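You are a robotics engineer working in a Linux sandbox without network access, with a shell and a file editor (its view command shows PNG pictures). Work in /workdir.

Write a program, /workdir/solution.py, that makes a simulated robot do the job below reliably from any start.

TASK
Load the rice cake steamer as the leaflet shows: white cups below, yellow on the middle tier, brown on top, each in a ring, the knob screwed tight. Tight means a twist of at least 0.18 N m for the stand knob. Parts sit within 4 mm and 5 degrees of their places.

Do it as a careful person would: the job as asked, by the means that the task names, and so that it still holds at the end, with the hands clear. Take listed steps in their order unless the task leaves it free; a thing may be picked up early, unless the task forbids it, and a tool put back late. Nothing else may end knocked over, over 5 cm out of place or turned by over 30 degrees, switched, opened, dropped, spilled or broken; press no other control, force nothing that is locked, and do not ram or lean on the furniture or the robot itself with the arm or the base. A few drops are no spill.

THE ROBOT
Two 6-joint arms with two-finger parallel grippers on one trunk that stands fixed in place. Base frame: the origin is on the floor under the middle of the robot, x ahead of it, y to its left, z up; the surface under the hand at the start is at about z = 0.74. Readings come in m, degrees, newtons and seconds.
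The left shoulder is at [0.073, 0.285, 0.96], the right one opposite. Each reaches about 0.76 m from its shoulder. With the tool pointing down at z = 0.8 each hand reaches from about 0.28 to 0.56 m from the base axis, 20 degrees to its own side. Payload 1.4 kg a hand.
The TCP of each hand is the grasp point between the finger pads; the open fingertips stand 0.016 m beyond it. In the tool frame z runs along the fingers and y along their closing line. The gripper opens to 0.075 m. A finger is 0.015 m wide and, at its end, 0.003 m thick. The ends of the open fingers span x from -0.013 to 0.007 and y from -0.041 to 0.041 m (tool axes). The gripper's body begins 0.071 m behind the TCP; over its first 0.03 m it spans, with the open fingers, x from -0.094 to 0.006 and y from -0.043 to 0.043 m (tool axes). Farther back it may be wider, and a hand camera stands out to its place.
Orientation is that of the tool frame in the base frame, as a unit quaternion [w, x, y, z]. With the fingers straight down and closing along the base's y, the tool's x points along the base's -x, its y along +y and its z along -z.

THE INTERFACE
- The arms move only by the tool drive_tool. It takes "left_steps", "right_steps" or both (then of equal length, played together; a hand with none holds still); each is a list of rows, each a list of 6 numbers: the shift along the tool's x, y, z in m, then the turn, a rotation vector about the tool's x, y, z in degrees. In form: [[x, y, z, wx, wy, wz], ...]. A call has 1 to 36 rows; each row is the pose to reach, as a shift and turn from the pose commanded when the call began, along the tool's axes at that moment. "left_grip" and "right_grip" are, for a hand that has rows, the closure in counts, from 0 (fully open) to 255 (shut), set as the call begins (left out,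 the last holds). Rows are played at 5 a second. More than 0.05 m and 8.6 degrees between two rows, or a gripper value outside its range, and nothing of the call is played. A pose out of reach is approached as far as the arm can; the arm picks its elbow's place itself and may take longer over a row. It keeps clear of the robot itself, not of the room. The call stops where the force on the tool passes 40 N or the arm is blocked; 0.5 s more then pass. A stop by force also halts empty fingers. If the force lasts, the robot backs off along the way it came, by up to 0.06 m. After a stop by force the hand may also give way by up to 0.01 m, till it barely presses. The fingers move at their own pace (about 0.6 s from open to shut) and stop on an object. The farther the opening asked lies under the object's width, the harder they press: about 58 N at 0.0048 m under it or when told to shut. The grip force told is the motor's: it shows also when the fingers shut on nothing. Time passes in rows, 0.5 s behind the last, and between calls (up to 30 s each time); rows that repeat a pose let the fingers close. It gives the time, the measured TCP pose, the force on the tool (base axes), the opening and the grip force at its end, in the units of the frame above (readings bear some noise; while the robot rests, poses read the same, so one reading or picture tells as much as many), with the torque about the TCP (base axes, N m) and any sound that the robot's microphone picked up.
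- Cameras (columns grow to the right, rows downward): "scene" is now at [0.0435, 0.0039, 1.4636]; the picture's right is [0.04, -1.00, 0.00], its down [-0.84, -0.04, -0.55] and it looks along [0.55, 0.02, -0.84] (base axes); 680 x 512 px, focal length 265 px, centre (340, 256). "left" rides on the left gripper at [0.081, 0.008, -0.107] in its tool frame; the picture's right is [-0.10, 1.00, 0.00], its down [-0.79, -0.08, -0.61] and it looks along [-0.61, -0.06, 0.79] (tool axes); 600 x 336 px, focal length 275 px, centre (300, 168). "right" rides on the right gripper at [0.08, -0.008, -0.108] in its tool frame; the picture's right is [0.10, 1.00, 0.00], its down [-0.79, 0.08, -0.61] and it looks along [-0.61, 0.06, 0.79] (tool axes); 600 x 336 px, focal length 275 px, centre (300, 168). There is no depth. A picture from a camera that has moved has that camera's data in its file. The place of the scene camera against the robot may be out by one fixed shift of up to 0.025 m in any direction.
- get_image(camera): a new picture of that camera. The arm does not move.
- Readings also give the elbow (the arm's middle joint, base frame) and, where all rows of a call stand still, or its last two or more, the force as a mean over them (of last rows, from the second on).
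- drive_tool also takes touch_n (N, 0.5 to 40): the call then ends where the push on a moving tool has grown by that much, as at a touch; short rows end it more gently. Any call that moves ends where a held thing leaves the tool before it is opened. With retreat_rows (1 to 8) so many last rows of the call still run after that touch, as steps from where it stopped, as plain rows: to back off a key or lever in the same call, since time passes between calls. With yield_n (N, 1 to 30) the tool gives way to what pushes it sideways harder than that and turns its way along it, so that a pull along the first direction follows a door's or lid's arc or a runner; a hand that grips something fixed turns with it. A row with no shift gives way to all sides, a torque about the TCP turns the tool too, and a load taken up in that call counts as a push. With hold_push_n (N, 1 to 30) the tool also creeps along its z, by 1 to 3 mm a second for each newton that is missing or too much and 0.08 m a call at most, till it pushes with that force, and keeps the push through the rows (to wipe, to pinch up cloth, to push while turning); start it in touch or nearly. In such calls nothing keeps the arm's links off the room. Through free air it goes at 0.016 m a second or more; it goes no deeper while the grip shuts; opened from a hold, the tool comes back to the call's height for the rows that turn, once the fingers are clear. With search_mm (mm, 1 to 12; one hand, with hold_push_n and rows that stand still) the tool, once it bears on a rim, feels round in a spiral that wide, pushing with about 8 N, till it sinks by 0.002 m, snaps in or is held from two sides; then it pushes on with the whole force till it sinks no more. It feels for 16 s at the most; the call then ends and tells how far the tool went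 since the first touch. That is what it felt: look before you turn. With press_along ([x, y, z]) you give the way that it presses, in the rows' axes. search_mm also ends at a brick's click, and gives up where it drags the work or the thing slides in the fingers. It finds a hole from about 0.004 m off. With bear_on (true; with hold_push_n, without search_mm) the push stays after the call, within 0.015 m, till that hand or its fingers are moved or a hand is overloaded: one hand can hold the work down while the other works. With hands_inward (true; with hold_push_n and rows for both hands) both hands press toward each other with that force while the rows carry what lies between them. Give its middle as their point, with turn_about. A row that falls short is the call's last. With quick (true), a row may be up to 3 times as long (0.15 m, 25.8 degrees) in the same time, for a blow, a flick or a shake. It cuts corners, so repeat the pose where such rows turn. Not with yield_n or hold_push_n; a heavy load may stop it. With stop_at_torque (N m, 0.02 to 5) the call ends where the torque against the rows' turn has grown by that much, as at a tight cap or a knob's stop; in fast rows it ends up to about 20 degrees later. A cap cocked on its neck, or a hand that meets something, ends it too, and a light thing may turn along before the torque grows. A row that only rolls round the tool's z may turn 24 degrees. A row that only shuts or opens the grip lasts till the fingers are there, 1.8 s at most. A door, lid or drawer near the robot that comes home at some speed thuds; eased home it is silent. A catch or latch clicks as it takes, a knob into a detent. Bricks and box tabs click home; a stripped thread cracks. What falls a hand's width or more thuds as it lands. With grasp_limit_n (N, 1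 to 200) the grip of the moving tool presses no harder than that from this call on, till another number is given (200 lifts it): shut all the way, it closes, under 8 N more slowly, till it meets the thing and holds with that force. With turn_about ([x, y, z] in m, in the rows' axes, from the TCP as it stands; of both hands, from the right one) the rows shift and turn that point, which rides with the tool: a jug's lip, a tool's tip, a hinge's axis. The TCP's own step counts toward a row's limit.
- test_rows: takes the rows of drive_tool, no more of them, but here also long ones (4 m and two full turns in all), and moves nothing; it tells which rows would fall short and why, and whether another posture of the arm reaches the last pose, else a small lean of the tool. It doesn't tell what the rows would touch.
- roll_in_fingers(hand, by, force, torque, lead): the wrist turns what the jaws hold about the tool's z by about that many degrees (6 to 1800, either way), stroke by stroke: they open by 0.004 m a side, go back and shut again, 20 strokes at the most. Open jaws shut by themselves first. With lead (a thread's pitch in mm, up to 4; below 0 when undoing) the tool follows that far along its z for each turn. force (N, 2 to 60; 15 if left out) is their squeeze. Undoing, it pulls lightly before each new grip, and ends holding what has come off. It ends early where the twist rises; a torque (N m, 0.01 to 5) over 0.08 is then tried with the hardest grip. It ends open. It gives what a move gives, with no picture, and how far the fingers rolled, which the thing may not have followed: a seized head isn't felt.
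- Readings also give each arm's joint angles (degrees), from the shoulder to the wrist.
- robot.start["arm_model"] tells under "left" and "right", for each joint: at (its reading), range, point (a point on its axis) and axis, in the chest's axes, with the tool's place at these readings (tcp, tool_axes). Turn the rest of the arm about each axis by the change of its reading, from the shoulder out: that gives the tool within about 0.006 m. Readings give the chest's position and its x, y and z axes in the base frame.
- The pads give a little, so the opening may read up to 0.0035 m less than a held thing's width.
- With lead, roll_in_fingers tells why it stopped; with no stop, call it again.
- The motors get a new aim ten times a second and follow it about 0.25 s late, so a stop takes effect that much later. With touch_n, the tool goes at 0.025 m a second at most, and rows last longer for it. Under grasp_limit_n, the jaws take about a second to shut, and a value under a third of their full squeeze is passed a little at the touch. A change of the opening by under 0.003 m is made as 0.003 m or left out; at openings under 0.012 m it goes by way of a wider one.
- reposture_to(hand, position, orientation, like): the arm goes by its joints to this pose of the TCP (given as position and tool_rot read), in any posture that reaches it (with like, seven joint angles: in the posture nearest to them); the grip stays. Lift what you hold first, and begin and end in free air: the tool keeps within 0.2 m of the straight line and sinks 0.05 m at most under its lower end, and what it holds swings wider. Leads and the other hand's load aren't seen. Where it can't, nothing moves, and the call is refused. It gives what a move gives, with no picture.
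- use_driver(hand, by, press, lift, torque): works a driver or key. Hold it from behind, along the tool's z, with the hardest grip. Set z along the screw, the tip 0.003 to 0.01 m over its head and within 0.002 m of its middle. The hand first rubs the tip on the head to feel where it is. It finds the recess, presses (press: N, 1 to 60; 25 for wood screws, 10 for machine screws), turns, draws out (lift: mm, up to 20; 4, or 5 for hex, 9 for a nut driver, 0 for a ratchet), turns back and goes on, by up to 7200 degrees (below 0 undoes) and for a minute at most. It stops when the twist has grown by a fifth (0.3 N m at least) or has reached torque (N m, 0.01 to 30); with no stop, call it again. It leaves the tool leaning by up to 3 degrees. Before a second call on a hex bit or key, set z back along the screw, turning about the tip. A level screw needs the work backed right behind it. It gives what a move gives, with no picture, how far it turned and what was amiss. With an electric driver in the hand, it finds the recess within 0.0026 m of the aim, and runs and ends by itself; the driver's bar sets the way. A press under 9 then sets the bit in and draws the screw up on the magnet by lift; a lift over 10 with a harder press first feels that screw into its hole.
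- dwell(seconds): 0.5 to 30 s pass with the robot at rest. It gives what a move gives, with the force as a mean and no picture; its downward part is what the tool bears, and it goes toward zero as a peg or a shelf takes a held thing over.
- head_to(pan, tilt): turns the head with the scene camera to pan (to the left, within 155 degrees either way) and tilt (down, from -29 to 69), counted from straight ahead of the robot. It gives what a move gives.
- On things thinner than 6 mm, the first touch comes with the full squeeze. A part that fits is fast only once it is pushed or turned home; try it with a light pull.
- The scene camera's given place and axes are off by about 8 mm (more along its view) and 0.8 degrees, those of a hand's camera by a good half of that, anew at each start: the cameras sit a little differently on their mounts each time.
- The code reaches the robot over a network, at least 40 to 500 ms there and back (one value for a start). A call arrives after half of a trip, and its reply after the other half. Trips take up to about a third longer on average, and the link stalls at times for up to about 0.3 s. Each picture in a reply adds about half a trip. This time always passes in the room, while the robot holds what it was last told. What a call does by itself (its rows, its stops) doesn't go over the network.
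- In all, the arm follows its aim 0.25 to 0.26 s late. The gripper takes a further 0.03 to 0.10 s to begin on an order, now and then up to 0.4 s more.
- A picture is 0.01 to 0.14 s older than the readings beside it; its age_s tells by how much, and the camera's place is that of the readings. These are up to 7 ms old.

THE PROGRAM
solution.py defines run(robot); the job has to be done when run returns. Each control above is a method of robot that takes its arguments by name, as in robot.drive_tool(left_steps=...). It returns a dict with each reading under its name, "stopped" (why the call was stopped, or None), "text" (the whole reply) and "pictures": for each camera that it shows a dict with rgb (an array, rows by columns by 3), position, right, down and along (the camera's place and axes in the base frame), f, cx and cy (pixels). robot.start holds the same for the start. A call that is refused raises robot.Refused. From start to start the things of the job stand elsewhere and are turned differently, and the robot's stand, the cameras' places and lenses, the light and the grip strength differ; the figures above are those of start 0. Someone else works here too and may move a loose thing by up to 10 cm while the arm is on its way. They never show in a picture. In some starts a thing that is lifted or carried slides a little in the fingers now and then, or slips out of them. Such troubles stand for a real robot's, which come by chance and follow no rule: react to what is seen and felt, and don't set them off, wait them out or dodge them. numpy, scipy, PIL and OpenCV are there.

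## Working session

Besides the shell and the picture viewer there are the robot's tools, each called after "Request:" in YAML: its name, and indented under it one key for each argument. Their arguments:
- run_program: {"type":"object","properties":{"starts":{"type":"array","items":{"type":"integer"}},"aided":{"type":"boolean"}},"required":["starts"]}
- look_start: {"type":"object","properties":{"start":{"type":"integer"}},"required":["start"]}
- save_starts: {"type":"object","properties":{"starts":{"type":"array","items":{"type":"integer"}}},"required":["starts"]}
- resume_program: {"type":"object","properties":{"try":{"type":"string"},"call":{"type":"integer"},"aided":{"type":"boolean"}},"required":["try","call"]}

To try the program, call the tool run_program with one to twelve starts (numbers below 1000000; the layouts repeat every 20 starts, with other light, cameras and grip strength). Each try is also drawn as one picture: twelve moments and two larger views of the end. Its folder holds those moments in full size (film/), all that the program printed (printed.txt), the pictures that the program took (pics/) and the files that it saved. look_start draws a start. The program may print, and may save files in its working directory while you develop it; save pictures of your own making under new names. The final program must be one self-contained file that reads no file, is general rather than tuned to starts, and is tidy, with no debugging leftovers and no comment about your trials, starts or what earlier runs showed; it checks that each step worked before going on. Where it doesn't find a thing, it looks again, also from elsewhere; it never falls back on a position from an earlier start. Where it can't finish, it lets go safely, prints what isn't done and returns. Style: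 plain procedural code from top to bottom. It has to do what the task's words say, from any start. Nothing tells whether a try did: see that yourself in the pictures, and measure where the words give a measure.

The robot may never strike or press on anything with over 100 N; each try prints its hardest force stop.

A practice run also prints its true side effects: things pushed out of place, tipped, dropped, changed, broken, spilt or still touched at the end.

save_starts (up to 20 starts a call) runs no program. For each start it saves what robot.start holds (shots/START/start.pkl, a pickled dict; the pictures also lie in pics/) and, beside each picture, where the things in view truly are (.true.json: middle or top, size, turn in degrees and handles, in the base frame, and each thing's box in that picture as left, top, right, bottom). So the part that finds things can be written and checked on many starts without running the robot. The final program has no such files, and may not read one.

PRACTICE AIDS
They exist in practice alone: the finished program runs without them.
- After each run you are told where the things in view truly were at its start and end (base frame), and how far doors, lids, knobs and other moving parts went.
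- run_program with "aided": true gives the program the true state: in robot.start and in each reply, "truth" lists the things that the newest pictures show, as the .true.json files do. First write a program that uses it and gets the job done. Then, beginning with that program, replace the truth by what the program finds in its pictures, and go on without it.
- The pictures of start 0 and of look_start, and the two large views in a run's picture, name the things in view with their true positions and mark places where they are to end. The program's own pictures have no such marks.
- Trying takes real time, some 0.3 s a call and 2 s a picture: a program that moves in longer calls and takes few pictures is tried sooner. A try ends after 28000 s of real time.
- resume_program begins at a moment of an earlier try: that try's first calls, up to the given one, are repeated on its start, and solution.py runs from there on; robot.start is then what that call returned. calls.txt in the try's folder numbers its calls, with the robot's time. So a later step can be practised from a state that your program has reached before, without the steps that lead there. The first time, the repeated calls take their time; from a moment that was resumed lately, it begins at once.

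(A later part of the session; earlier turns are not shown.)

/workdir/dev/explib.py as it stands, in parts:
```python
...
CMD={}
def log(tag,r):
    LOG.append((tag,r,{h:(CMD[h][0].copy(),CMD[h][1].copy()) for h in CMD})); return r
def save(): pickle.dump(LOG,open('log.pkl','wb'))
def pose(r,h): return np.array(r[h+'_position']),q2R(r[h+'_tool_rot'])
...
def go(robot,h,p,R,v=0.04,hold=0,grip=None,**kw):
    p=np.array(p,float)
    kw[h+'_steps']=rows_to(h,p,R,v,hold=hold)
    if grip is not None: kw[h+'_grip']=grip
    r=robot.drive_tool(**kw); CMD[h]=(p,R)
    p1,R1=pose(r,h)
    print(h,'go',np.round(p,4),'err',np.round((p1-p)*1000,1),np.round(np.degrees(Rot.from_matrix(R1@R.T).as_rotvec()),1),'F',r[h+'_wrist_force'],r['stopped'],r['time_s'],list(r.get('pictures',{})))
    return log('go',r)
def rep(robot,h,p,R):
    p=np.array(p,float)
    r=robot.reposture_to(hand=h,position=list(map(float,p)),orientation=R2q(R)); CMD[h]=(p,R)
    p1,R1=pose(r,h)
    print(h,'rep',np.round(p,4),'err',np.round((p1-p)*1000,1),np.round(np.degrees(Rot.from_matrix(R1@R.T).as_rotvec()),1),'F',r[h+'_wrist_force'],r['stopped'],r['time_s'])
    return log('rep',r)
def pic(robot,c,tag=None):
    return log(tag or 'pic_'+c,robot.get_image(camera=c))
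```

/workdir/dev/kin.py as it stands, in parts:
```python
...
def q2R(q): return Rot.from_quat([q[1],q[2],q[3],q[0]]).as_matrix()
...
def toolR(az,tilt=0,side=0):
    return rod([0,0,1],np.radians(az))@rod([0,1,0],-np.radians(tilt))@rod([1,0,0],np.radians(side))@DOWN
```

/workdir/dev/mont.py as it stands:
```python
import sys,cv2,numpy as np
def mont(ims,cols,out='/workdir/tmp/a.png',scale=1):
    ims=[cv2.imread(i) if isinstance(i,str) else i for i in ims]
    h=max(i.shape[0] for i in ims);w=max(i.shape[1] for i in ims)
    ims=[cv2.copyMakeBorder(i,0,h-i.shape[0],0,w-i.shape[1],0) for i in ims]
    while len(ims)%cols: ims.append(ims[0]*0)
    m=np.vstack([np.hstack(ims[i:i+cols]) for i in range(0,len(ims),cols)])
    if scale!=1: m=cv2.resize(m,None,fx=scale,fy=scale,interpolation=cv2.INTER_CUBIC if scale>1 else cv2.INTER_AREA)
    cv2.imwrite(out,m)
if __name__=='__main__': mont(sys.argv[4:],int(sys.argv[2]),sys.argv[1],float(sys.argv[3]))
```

View /workdir/tmp/a.png

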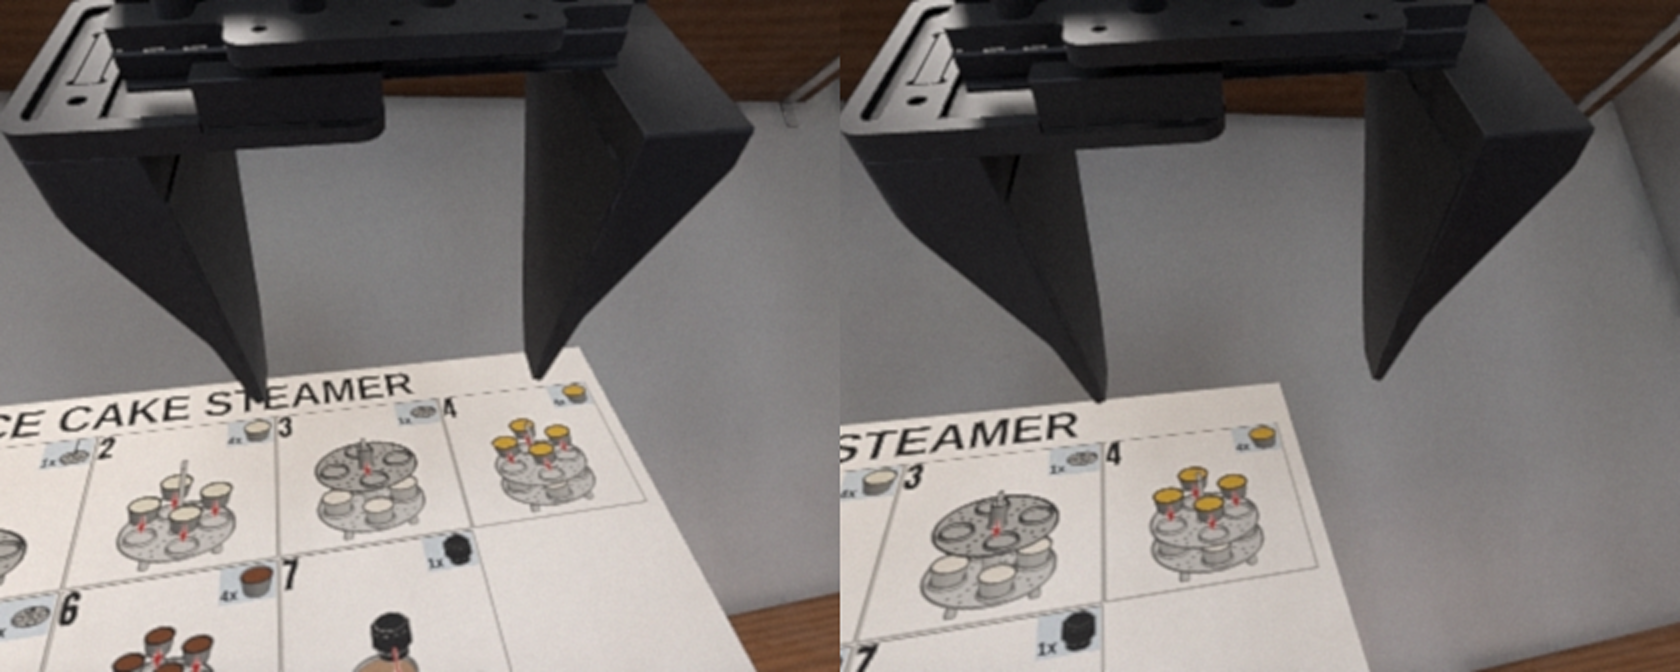

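View /workdir/tmp/b.png

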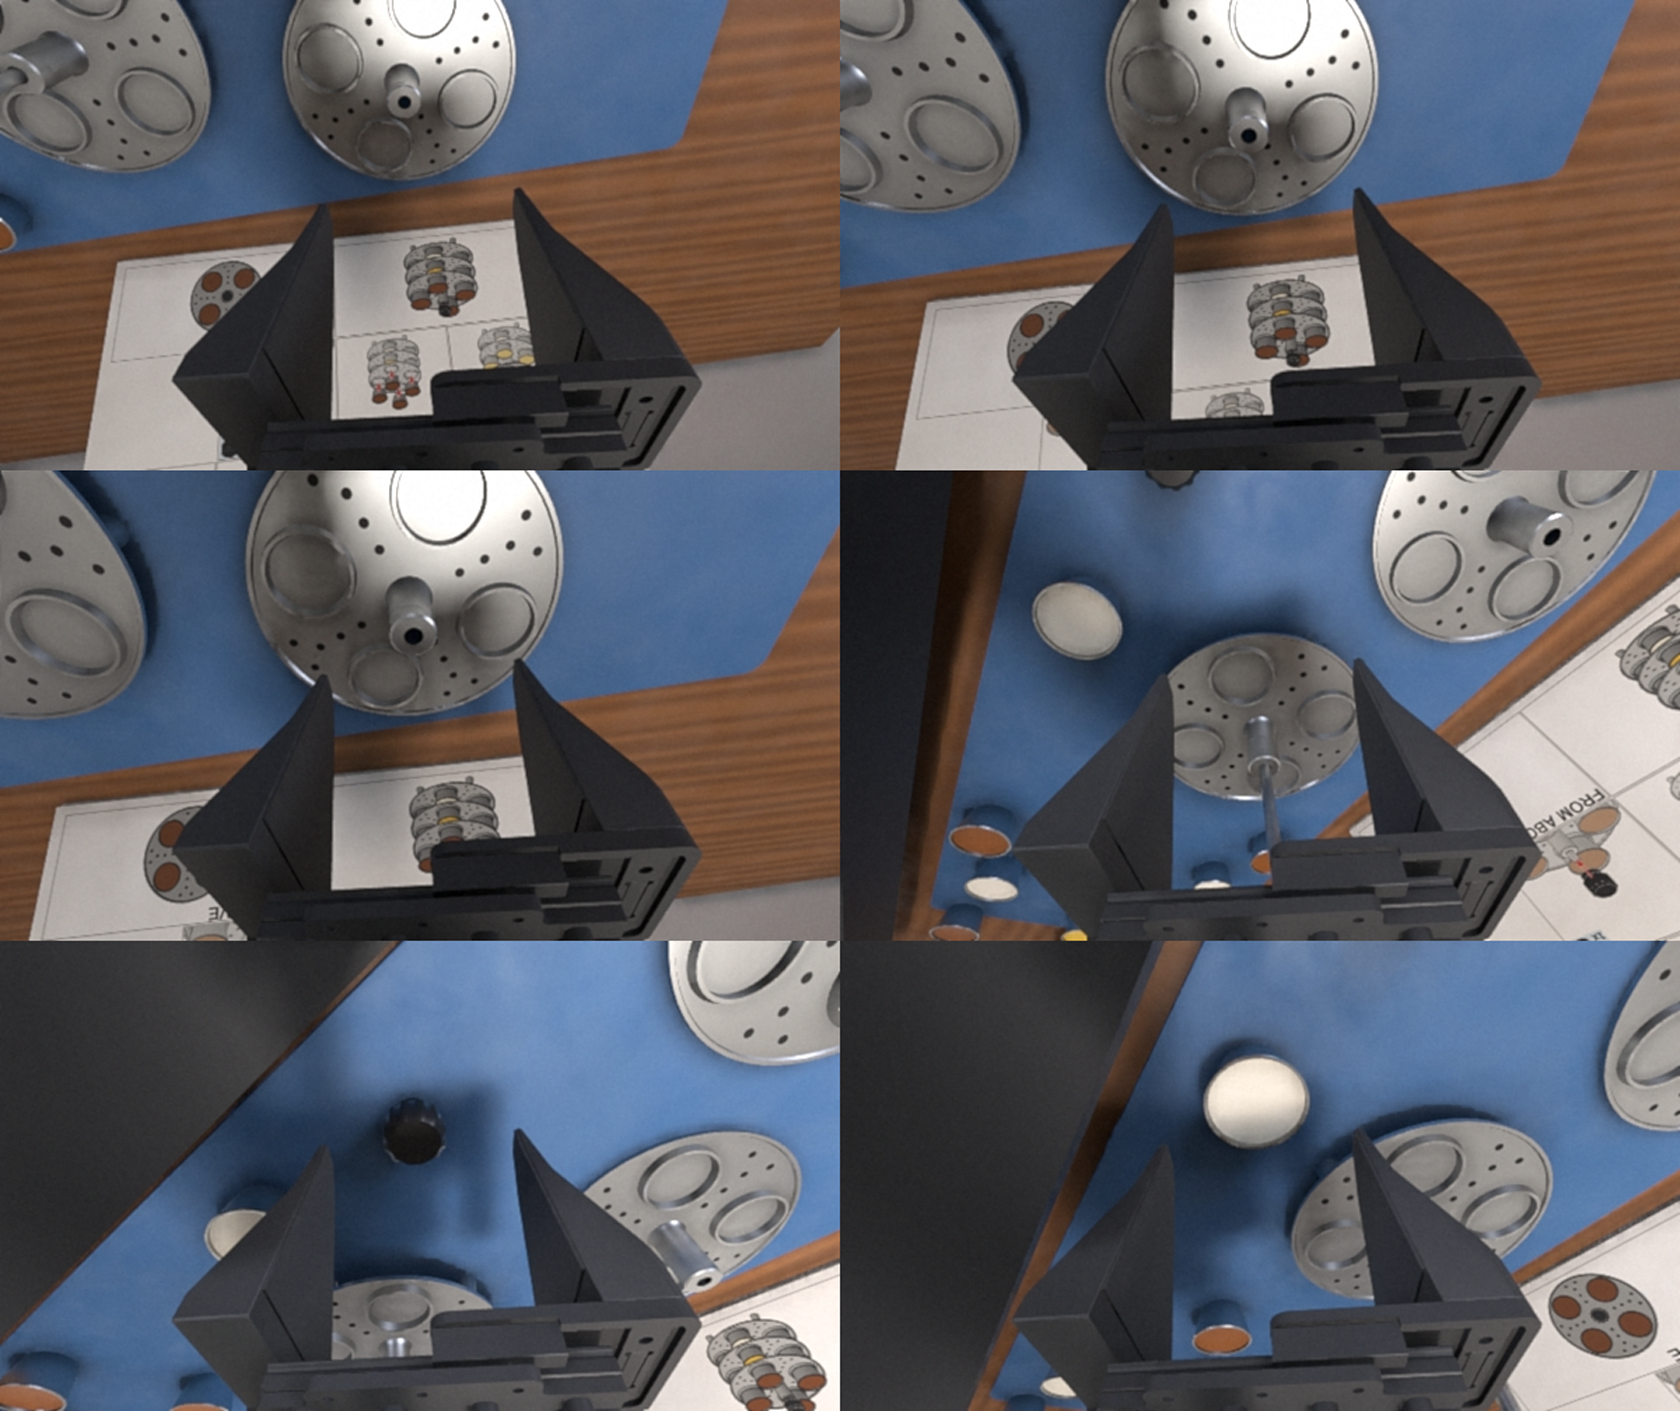

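```bash
cd /workdir; cat > dev/e2.py <<'E'
def run(robot):
    s=robot.start
    for h in ('left','right'): CMD[h]=pose(s,h)
    log('start',s)
    rep(robot,'left',[0.25,0.35,1.0],toolR(0))
    # right hand looks at the left gripper
    rep(robot,'right',[0.36,-0.12,0.98],toolR(60,60))
    for az in (0,-90,90,-45):
        rep(robot,'left',[0.36,0.12,0.93],toolR(az)); pic(robot,'right'); pic(robot,'scene')
    rep(robot,'right',[0.2,-0.55,1.0],toolR(-60))
    # top views of a tier and the stand
    go(robot,'left',[0.40,0.27,0.95],toolR(0,0))
    go(robot,'left',[0.46,0.253,0.86],toolR(0,-10)); pic(robot,'left')
    go(robot,'left',[0.30,0.39,0.90],toolR(0,-10))
    go(robot,'left',[0.35,0.39,0.84],toolR(0,-25)); pic(robot,'left')
    go(robot,'left',[0.25,0.25,0.90],toolR(-40,20))
    # low views
    go(robot,'left',[0.29,0.20,0.84],toolR(-60,35)); pic(robot,'left')
    go(robot,'left',[0.28,0.26,0.85],toolR(-100,35))
    go(robot,'left',[0.26,0.235,0.81],toolR(-110,35)); pic(robot,'left')
    go(robot,'left',[0.24,0.14,0.83],toolR(-100,35)); pic(robot,'left')
    go(robot,'left',[0.27,0.15,0.95],toolR(-45,35))
    go(robot,'left',[0.325,0.095,0.93],toolR(-45,35)); pic(robot,'left')
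    go(robot,'left',[0.355,0.06,0.95],toolR(-45,0)); pic(robot,'left')
    go(robot,'left',[0.25,0.3,0.95],toolR(-20,0))
    go(robot,'left',[0.345,0.28,0.83],toolR(-20,35)); pic(robot,'left')
    go(robot,'left',[0.25,0.3,0.98],toolR(-20,0))
    save()
E
cat dev/kin.py dev/explib.py dev/e2.py > solution.py
```

```text
(no output)
```

Request:
run_program:
  starts: [2]
  aided: true

```text
start 2: the program ran to its end; ended at 38 s after 38 calls; force stops 0; side effects: none; picture: runs/004_start2/film.png
truly, at the start (base frame, m): steamer stand middle [0.365, 0.053, 0.829], turned -90.0 degrees; white batter cup middle [0.232, -0.249, 0.764], turned -62.0 degrees; white batter cup middle [0.224, 0.08, 0.764], turned -98.0 degrees; white batter cup middle [0.44, -0.172, 0.764], turned 90.0 degrees; white batter cup middle [0.446, -0.275, 0.764], turned -169.0 degrees; steamer tier middle [0.42, 0.253, 0.771], turned -70.0 degrees; yellow batter cup middle [0.472, -0.363, 0.764], turned -91.0 degrees; yellow batter cup middle [0.345, -0.332, 0.764], turned 90.0 degrees; yellow batter cup middle [0.344, -0.404, 0.754], turned 22.0 degrees; yellow batter cup middle [0.348, -0.228, 0.764], turned 132.0 degrees; steamer tier middle [0.27, 0.388, 0.771], turned -50.0 degrees; brown batter cup middle [0.213, -0.367, 0.764], turned -13.0 degrees; brown batter cup middle [0.316, -0.118, 0.764], turned 178.0 degrees; brown batter cup middle [0.47, -0.093, 0.764], turned 175.0 degrees; brown batter cup middle [0.21, -0.167, 0.764], turned -144.0 degrees; stand knob middle [0.236, 0.182, 0.762], turned -102.0 degrees
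truly, at the end (base frame, m): steamer stand middle [0.365, 0.053, 0.829], turned -90.0 degrees; white batter cup middle [0.232, -0.249, 0.764], turned -62.0 degrees; white batter cup middle [0.224, 0.08, 0.764], turned -98.0 degrees; white batter cup middle [0.44, -0.172, 0.764], turned 90.0 degrees; white batter cup middle [0.446, -0.275, 0.764], turned -169.0 degrees; steamer tier middle [0.42, 0.253, 0.771], turned -70.0 degrees; yellow batter cup middle [0.472, -0.363, 0.764], turned -91.0 degrees; yellow batter cup middle [0.345, -0.332, 0.764], turned 90.0 degrees; yellow batter cup middle [0.344, -0.404, 0.754], turned 22.0 degrees; yellow batter cup middle [0.348, -0.228, 0.764], turned 132.0 degrees; steamer tier middle [0.27, 0.388, 0.771], turned -50.0 degrees; brown batter cup middle [0.213, -0.367, 0.764], turned -13.0 degrees; brown batter cup middle [0.316, -0.118, 0.764], turned 178.0 degrees; brown batter cup middle [0.47, -0.093, 0.764], turned 175.0 degrees; brown batter cup middle [0.21, -0.167, 0.764], turned -144.0 degrees; stand knob middle [0.236, 0.182, 0.762], turned -102.0 degrees
left rep [0.25 0.35 1.  ] err [3.  0.7 1.2] [1.  0.1 2.2] F [1.1, -0.2, 0.6] None 1.5
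right rep [ 0.36 -0.12  0.98] err [ -4.7  -8.5 -11.5] [-1.9  5.  -3.2] F [1.5, -0.4, 1.1] None 2.8
left rep [0.36 0.12 0.93] err [-5.8  0.8 -1.3] [ 0.1  0.6 -3.1] F [-2.3, 0.4, -0.7] None 4.1
left rep [0.36 0.12 0.93] err [-3.  -0.8 -5. ] [0.5 1.1 4.5] F [1.9, -0.4, 0.8] None 5.8
left rep [0.36 0.12 0.93] err [-2.5 -2.4 -3.5] [ 0.2  1.1 -3.9] F [2.5, -1.5, 1.3] None 8.1
left rep [0.36 0.12 0.93] err [-2.4 -0.7  1.7] [-0.5 -0.4  4.3] F [-2.8, 1.9, -1.0] None 10.1
right rep [ 0.2  -0.55  1.  ] err [ 3.1 -2.9 -0.5] [-1.2 -1.9  1. ] F [-2.7, 2.6, -1.5] None 12.1
left go [0.4  0.27 0.95] err [-0.9  3.8 -7.9] [ 0.3  0.7 -1.1] F [-1.4, 1.6, -0.5] None 14.0 []
left go [0.46  0.253 0.86 ] err [3.2 4.5 0.9] [ 0.5 -1.1 -0.6] F [-3.6, 0.5, -1.0] None 15.3 []
left go [0.3  0.39 0.9 ] err [ 3.2 -4.1 -1.2] [-0.6  0.7  1.5] F [1.4, 0.8, 1.0] None 17.3 []
left go [0.35 0.39 0.84] err [ 3.  -1.1 -5.3] [-1.  -2.2 -0.2] F [-2.1, -0.3, 0.5] None 18.4 []
left go [0.25 0.25 0.9 ] err [0.  3.4 2.5] [0.7 0.5 0.9] F [0.8, 0.0, 0.6] None 21.0 []
left go [0.29 0.2  0.84] err [-6.8  7.9 -1. ] [1.3 1.6 2.3] F [-0.1, -0.4, 0.9] None 22.4 []
left go [0.28 0.26 0.85] err [-2.2  0.5 -2.4] [0.3 0.2 1.3] F [-1.5, 0.4, -0.7] None 24.6 []
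left go [0.26  0.235 0.81 ] err [0.4 0.6 2.8] [-0.2  1.1  1. ] F [-0.7, 0.5, 1.3] None 25.6 []
left go [0.24 0.14 0.83] err [-1.9  0.4  2. ] [-0.8 -0.3 -2.9] F [1.3, -1.0, -0.7] None 27.1 []
left go [0.27 0.15 0.95] err [-0.5  1.  -6.8] [-0.2  0.1 -1.5] F [-0.2, -0.5, -0.6] None 29.4 []
left go [0.325 0.095 0.93 ] err [-10.9   7.   -5.3] [ 0.7  1.1 -0.8] F [-0.6, 1.5, -1.1] None 30.6 []
left go [0.355 0.06  0.95 ] err [ 6.5 -5.2  0.4] [-2.7 -2.  -0.4] F [-0.9, 2.4, -1.3] None 32.4 []
left go [0.25 0.3  0.95] err [ 2.5 -3.3  0.7] [-0.1 -0.5  1.4] F [0.9, -0.3, 1.1] None 34.7 []
left go [0.345 0.28  0.83 ] err [-13.4   2.1  -3.3] [0.9 3.6 0.5] F [0.3, 0.1, 0.1] None 36.3 []
left go [0.25 0.3  0.98] err [ 6.8 -4.3 -1. ] [-1.1 -2.9 -0.5] F [-1.8, 1.1, -1.1] None 38.1 []
```

```bash
cd /workdir; python3 - <<'E'
import sys,glob;sys.path.insert(0,'/workdir/dev')
from mont import *
P='/workdir/runs/004_start2/pics/'
R=sorted(glob.glob(P+'*right.png'))[1:];S=sorted(glob.glob(P+'*scene.png'))[1:];L=sorted(glob.glob(P+'*left.png'))[1:]
mont([cv2.imread(f)[::-1,::-1] for f in R]+[cv2.imread(f)[0:336,0:600] for f in S[:2]],2,scale=1.2)
mont([cv2.imread(f)[::-1,::-1] for f in L],2,'/workdir/tmp/b.png',1.3)
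E
```

```text
(no output)
```

View /workdir/tmp/a.png

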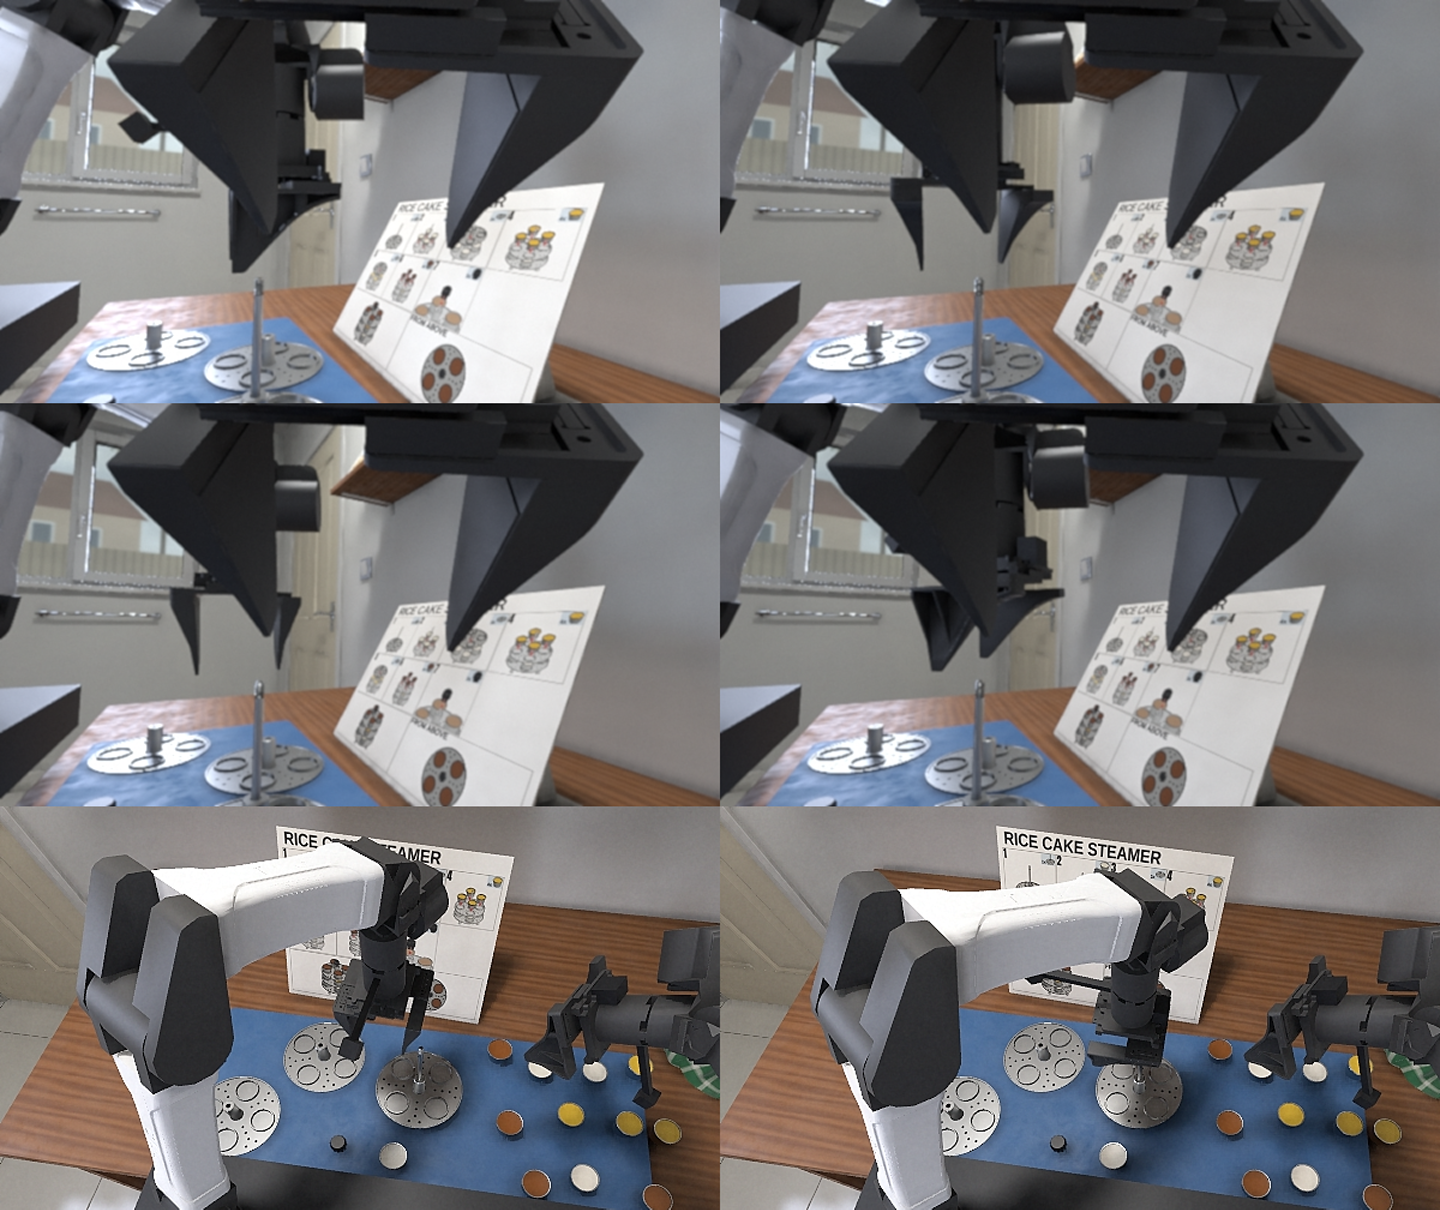

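View /workdir/tmp/b.png

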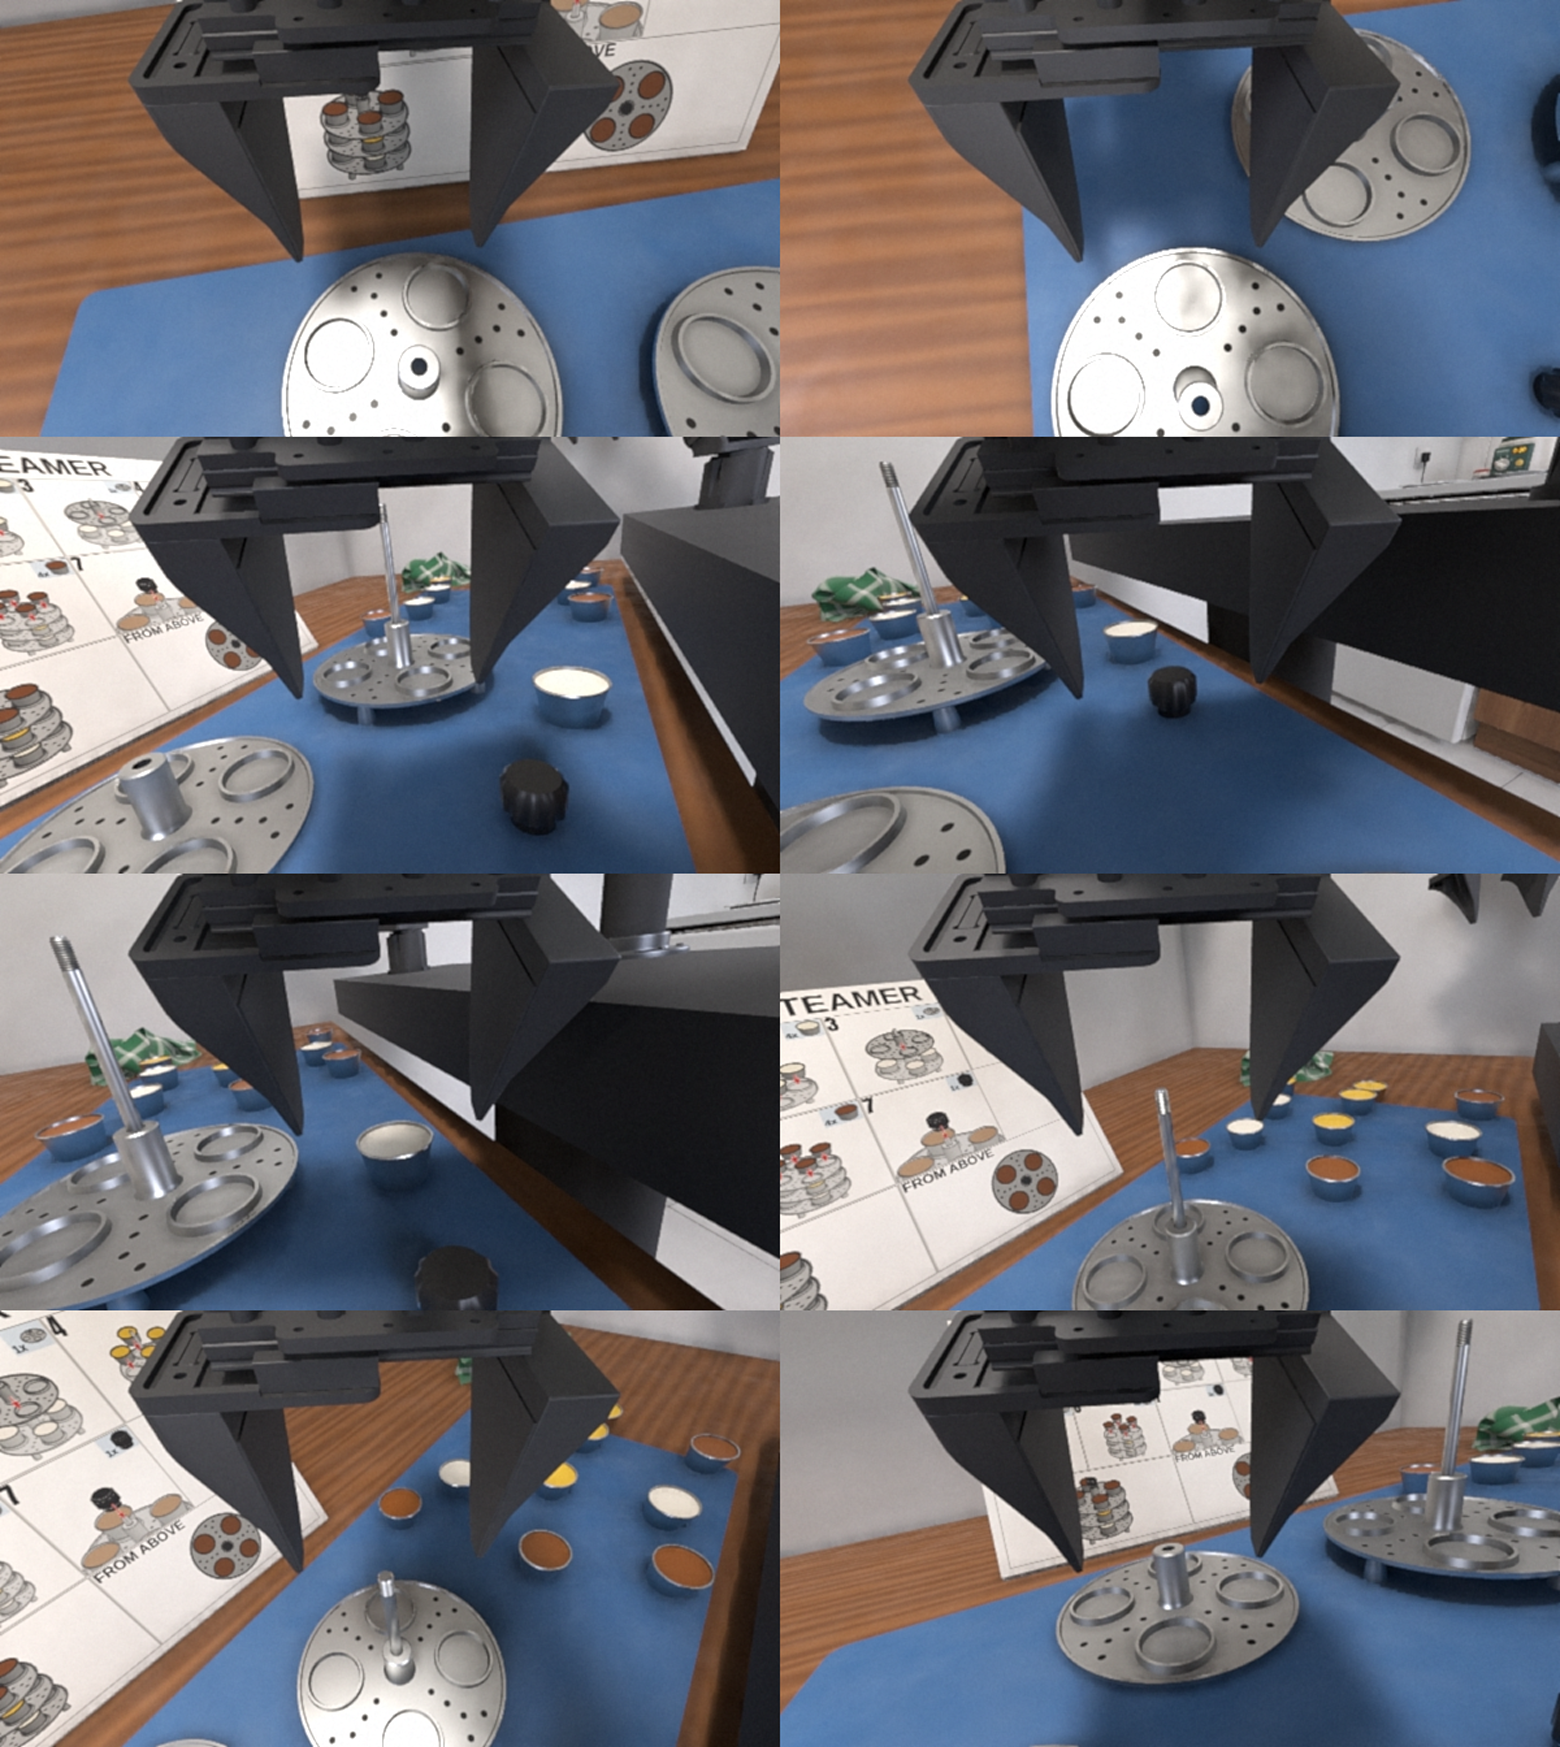

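```bash
cd /workdir; cat > dev/util.py <<'E'
import sys,pickle,glob,json,cv2,numpy as np
sys.path.insert(0,'/workdir/dev')
from mont import mont
np.set_printoptions(precision=4,suppress=True,linewidth=170)
def loadlog(run):
    f=glob.glob(f'/workdir/runs/{run}*/log.pkl')[0]
    return pickle.load(open(f,'rb'))
def pics(L,c):
    out=[];last=None
    for tag,r,cmd in L:
        if 'time_s' in r: last=r
        if c in r.get('pictures',{}): out.append((r['pictures'][c],last,r))
    return out
E
python3 - <<'E'
import sys;sys.path.insert(0,'/workdir/dev')
from util import *
from kin import *
L=loadlog('003')
for p,l,r in pics(L,'left')[:5]:
    R=q2R(l['left_tool_rot']);t=np.array(l['left_position'])
    print(R.T@(p['position']-t),R.T@p['right'],R.T@p['down'],R.T@p['along'],p['age_s'])
print(r['taken'],r['text'],r['truth'] if 0 else type(r['truth']))
print(r['truth'][:2] if isinstance(r['truth'],list) else r['truth'])
p=pics(L,'left')[6][0]
im=p['rgb'][:,:,::-1]
cv2.imwrite('tmp/a.png',cv2.resize(im[0:190,160:420],None,fx=5,fy=5,interpolation=cv2.INTER_CUBIC))
p=pics(L,'scene')[1][0]
cv2.imwrite('tmp/b.png',cv2.resize(p['rgb'][100:420,80:680,::-1],None,fx=2.5,fy=2.5,interpolation=cv2.INTER_CUBIC))
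E
```

```text
[ 0.0793  0.0066 -0.107 ] [-0.0973  0.9953 -0.0003] [-0.7872 -0.0771 -0.6119] [-0.609  -0.0592  0.791 ] 0.053
[ 0.0775  0.0059 -0.1048] [-0.0931  0.9956 -0.0063] [-0.7761 -0.0765 -0.626 ] [-0.6238 -0.0534  0.7798] 0.03
[ 0.0773  0.006  -0.1042] [-0.094   0.9956 -0.0004] [-0.7757 -0.0734 -0.6268] [-0.624  -0.0587  0.7793] 0.038
[ 0.082   0.0073 -0.1077] [-0.0997  0.995  -0.0083] [-0.7926 -0.0844 -0.6037] [-0.6014 -0.0536  0.7971] 0.043
[ 0.079   0.007  -0.1066] [-0.098   0.9952  0.0001] [-0.7862 -0.0774 -0.6131] [-0.6101 -0.0602  0.79  ] 0.027
 taken <class 'list'>
[{'name': 'steamer stand', 'centre': [0.365, 0.053, 0.829], 'size': [0.165, 0.165, 0.159], 'yaw': -90.0, 'tilt': 0, 'foot_top_z': [0.75, 0.909]}, {'name': 'white batter cup', 'centre': [0.232, -0.249, 0.764], 'size': [0.048, 0.048, 0.028], 'yaw': -62.0, 'tilt': 0, 'foot_top_z': [0.75, 0.778]}]
```

View /workdir/tmp/a.png

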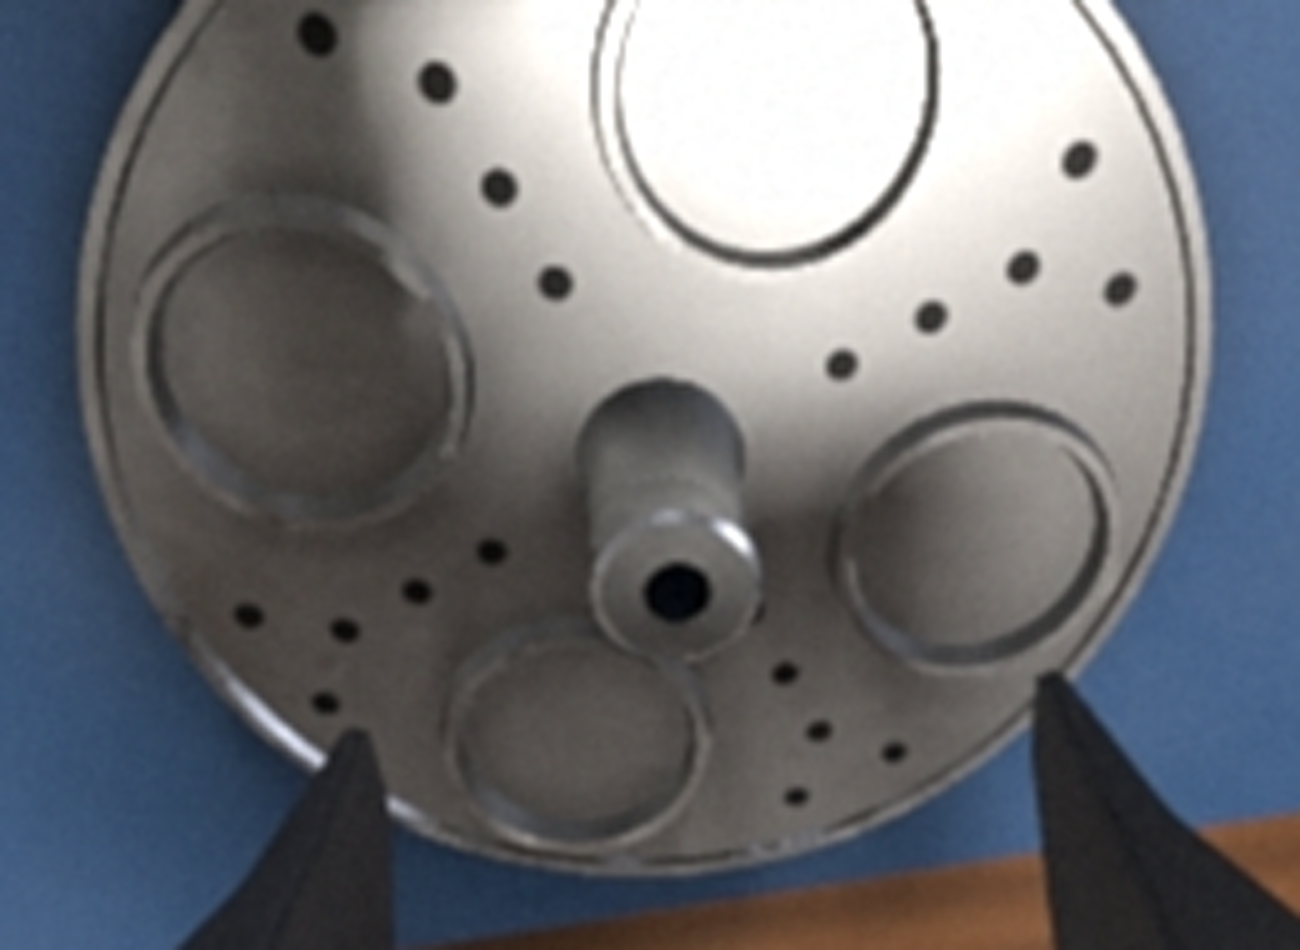

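View /workdir/tmp/b.png

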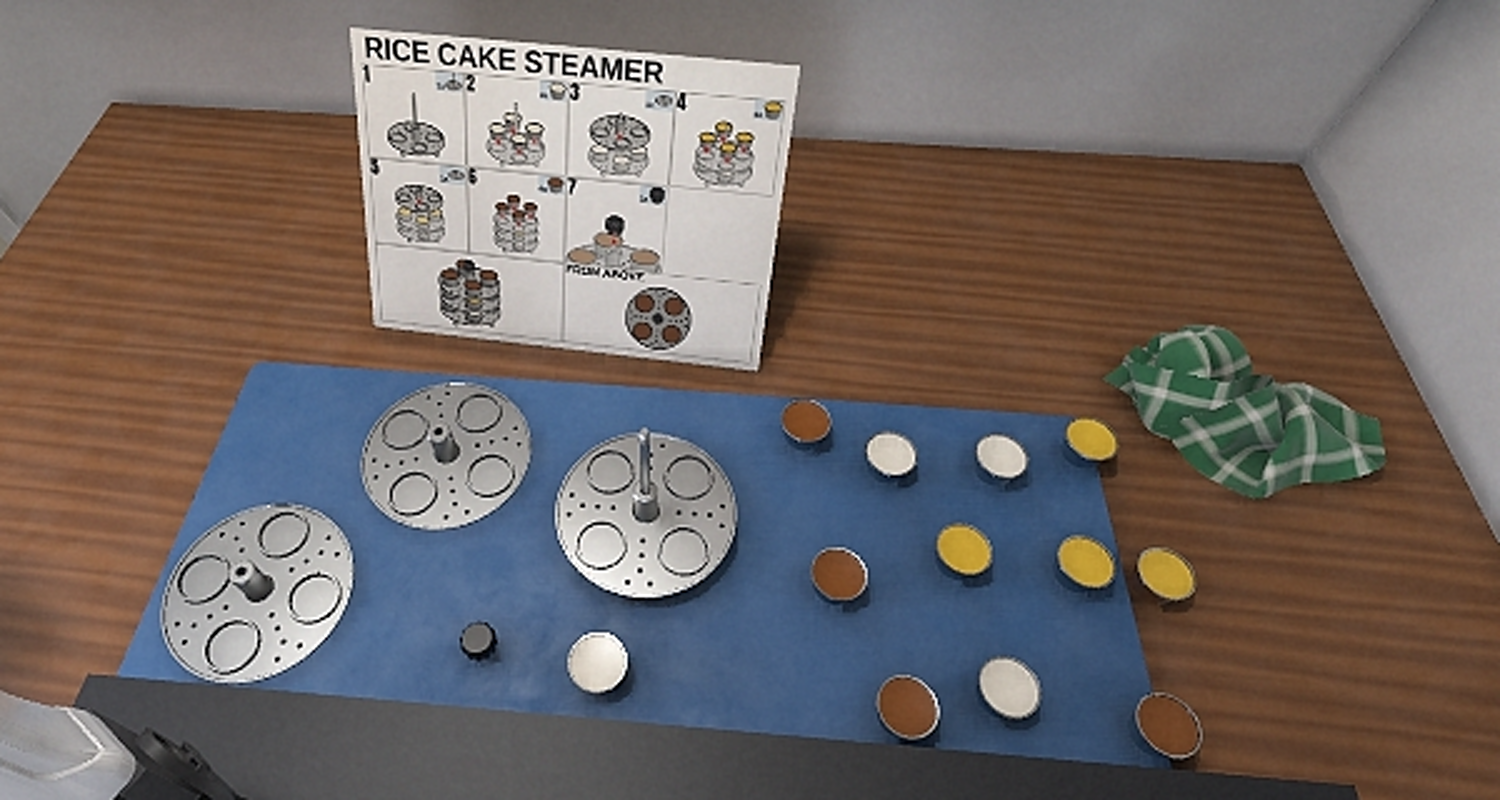

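```bash
cd /workdir; cat > dev/fitpat.py <<'E'
from util import *
from kin import *
from scipy.optimize import least_squares
L=loadlog('003')
p=pics(L,'left')[6][0]
obs={(0,0):(555,283),(0,1):(499,187),(0,2):(437,82),(0,4):(317,35),
(1,0):(841,364),(1,1):(931,317),(1,2):(1023,268),(1,4):(1079,159),(1,3):(1120,289),
(2,1):(784,673),(2,2):(819,731),(2,4):(893,751),(2,3):(796,796),
(3,0):(491,551),(3,1):(416,591),(3,2):(344,630),(3,3):(325,702),(3,4):(248,616)}
obs[(3,3)],obs[(3,4)]=obs[(3,4)],obs[(3,3)]
g=p['rgb'].astype(float).mean(2)
uv=[]
for k,(X,Y) in obs.items():
    u,v=X/5+160-.4,Y/5-.4
    for it in range(3):
        w=cv2.getRectSubPix(g.astype(np.float32),(11,11),(u,v)); bg=np.median(np.r_[w[0],w[-1],w[:,0],w[:,-1]])
        d=np.clip(1-w/bg-0.25,0,1);yy,xx=np.mgrid[-5:6,-5:6];u+=(d*xx).sum()/d.sum();v+=(d*yy).sum()/d.sum()
    uv.append((u,v))
uv=np.array(uv)
def pat(x,keys):
    r=[x[0],x[1],0.056,x[2],x[2]];d=[0,0,0,-x[3],x[3]]
    return np.array([[r[j]*np.cos(-i*np.pi/2+d[j]),r[j]*np.sin(-i*np.pi/2+d[j]),0] for i,j in keys])
K=np.array([[p['f'],0,p['cx']-.5],[0,p['f'],p['cy']-.5],[0,0,1]])
x0=[.028,.042,.07,.14]
_,r,t=cv2.solvePnP(pat(x0,obs),uv,K,None,flags=cv2.SOLVEPNP_IPPE)
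f=lambda x:(cv2.projectPoints(pat(x,obs),x[4:7],x[7:10],K,np.array([x[10]*0,0,0,0.]))[0][:,0]-uv).ravel()
s=least_squares(f,np.r_[x0,r[:,0],t[:,0],0]);print(s.x,np.degrees(s.x[3]),np.abs(s.fun).max(),s.fun.std())
x=s.x
xs=np.arange(-450,450)*0.0002;X,Y=np.meshgrid(xs,-xs)
q=cv2.projectPoints(np.c_[X.ravel(),Y.ravel(),0*X.ravel()],x[4:7],x[7:10],K,None)[0].reshape(900,900,2).astype(np.float32)
im=cv2.remap(p['rgb'][:,:,::-1],q[...,0],q[...,1],cv2.INTER_CUBIC)
rr=np.hypot(X,Y);gg=im.mean(2);bl=im[...,0].astype(float)-im[...,2]
for r0 in np.arange(.074,.087,.0005):
    m=(abs(rr-r0)<.00025)&(gg>5);print(round(r0,4),round(gg[m].mean()),round(bl[m].mean()),end=' | ')
cv2.imwrite('/workdir/tmp/a.png',im)
E
cd dev; python3 fitpat.py
```

```text
[ 0.029   0.0425  0.0675  0.1391 -1.3166  2.2515  0.7691 -0.0057 -0.0549  0.1994  0.    ] 7.968094214643429 0.07153709025868693 0.03126866810789655
0.074 113 -7 | 0.0745 113 -7 | 0.075 114 -6 | 0.0755 113 -5 | 0.076 104 -4 | 0.0765 89 -3 | 0.077 90 -3 | 0.0775 104 -3 | 0.078 115 -3 | 0.0785 119 -2 | 0.079 115 2 | 0.0795 101 8 | 0.08 85 17 | 0.0805 76 24 | 0.081 72 31 | 0.0815 71 35 | 0.082 70 38 | 0.0825 71 40 | 0.083 72 42 | 0.0835 73 42 | 0.084 74 43 | 0.0845 74 44 | 0.085 75 44 | 0.0855 75 45 | 0.086 76 45 | 0.0865 76 45 | 
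```

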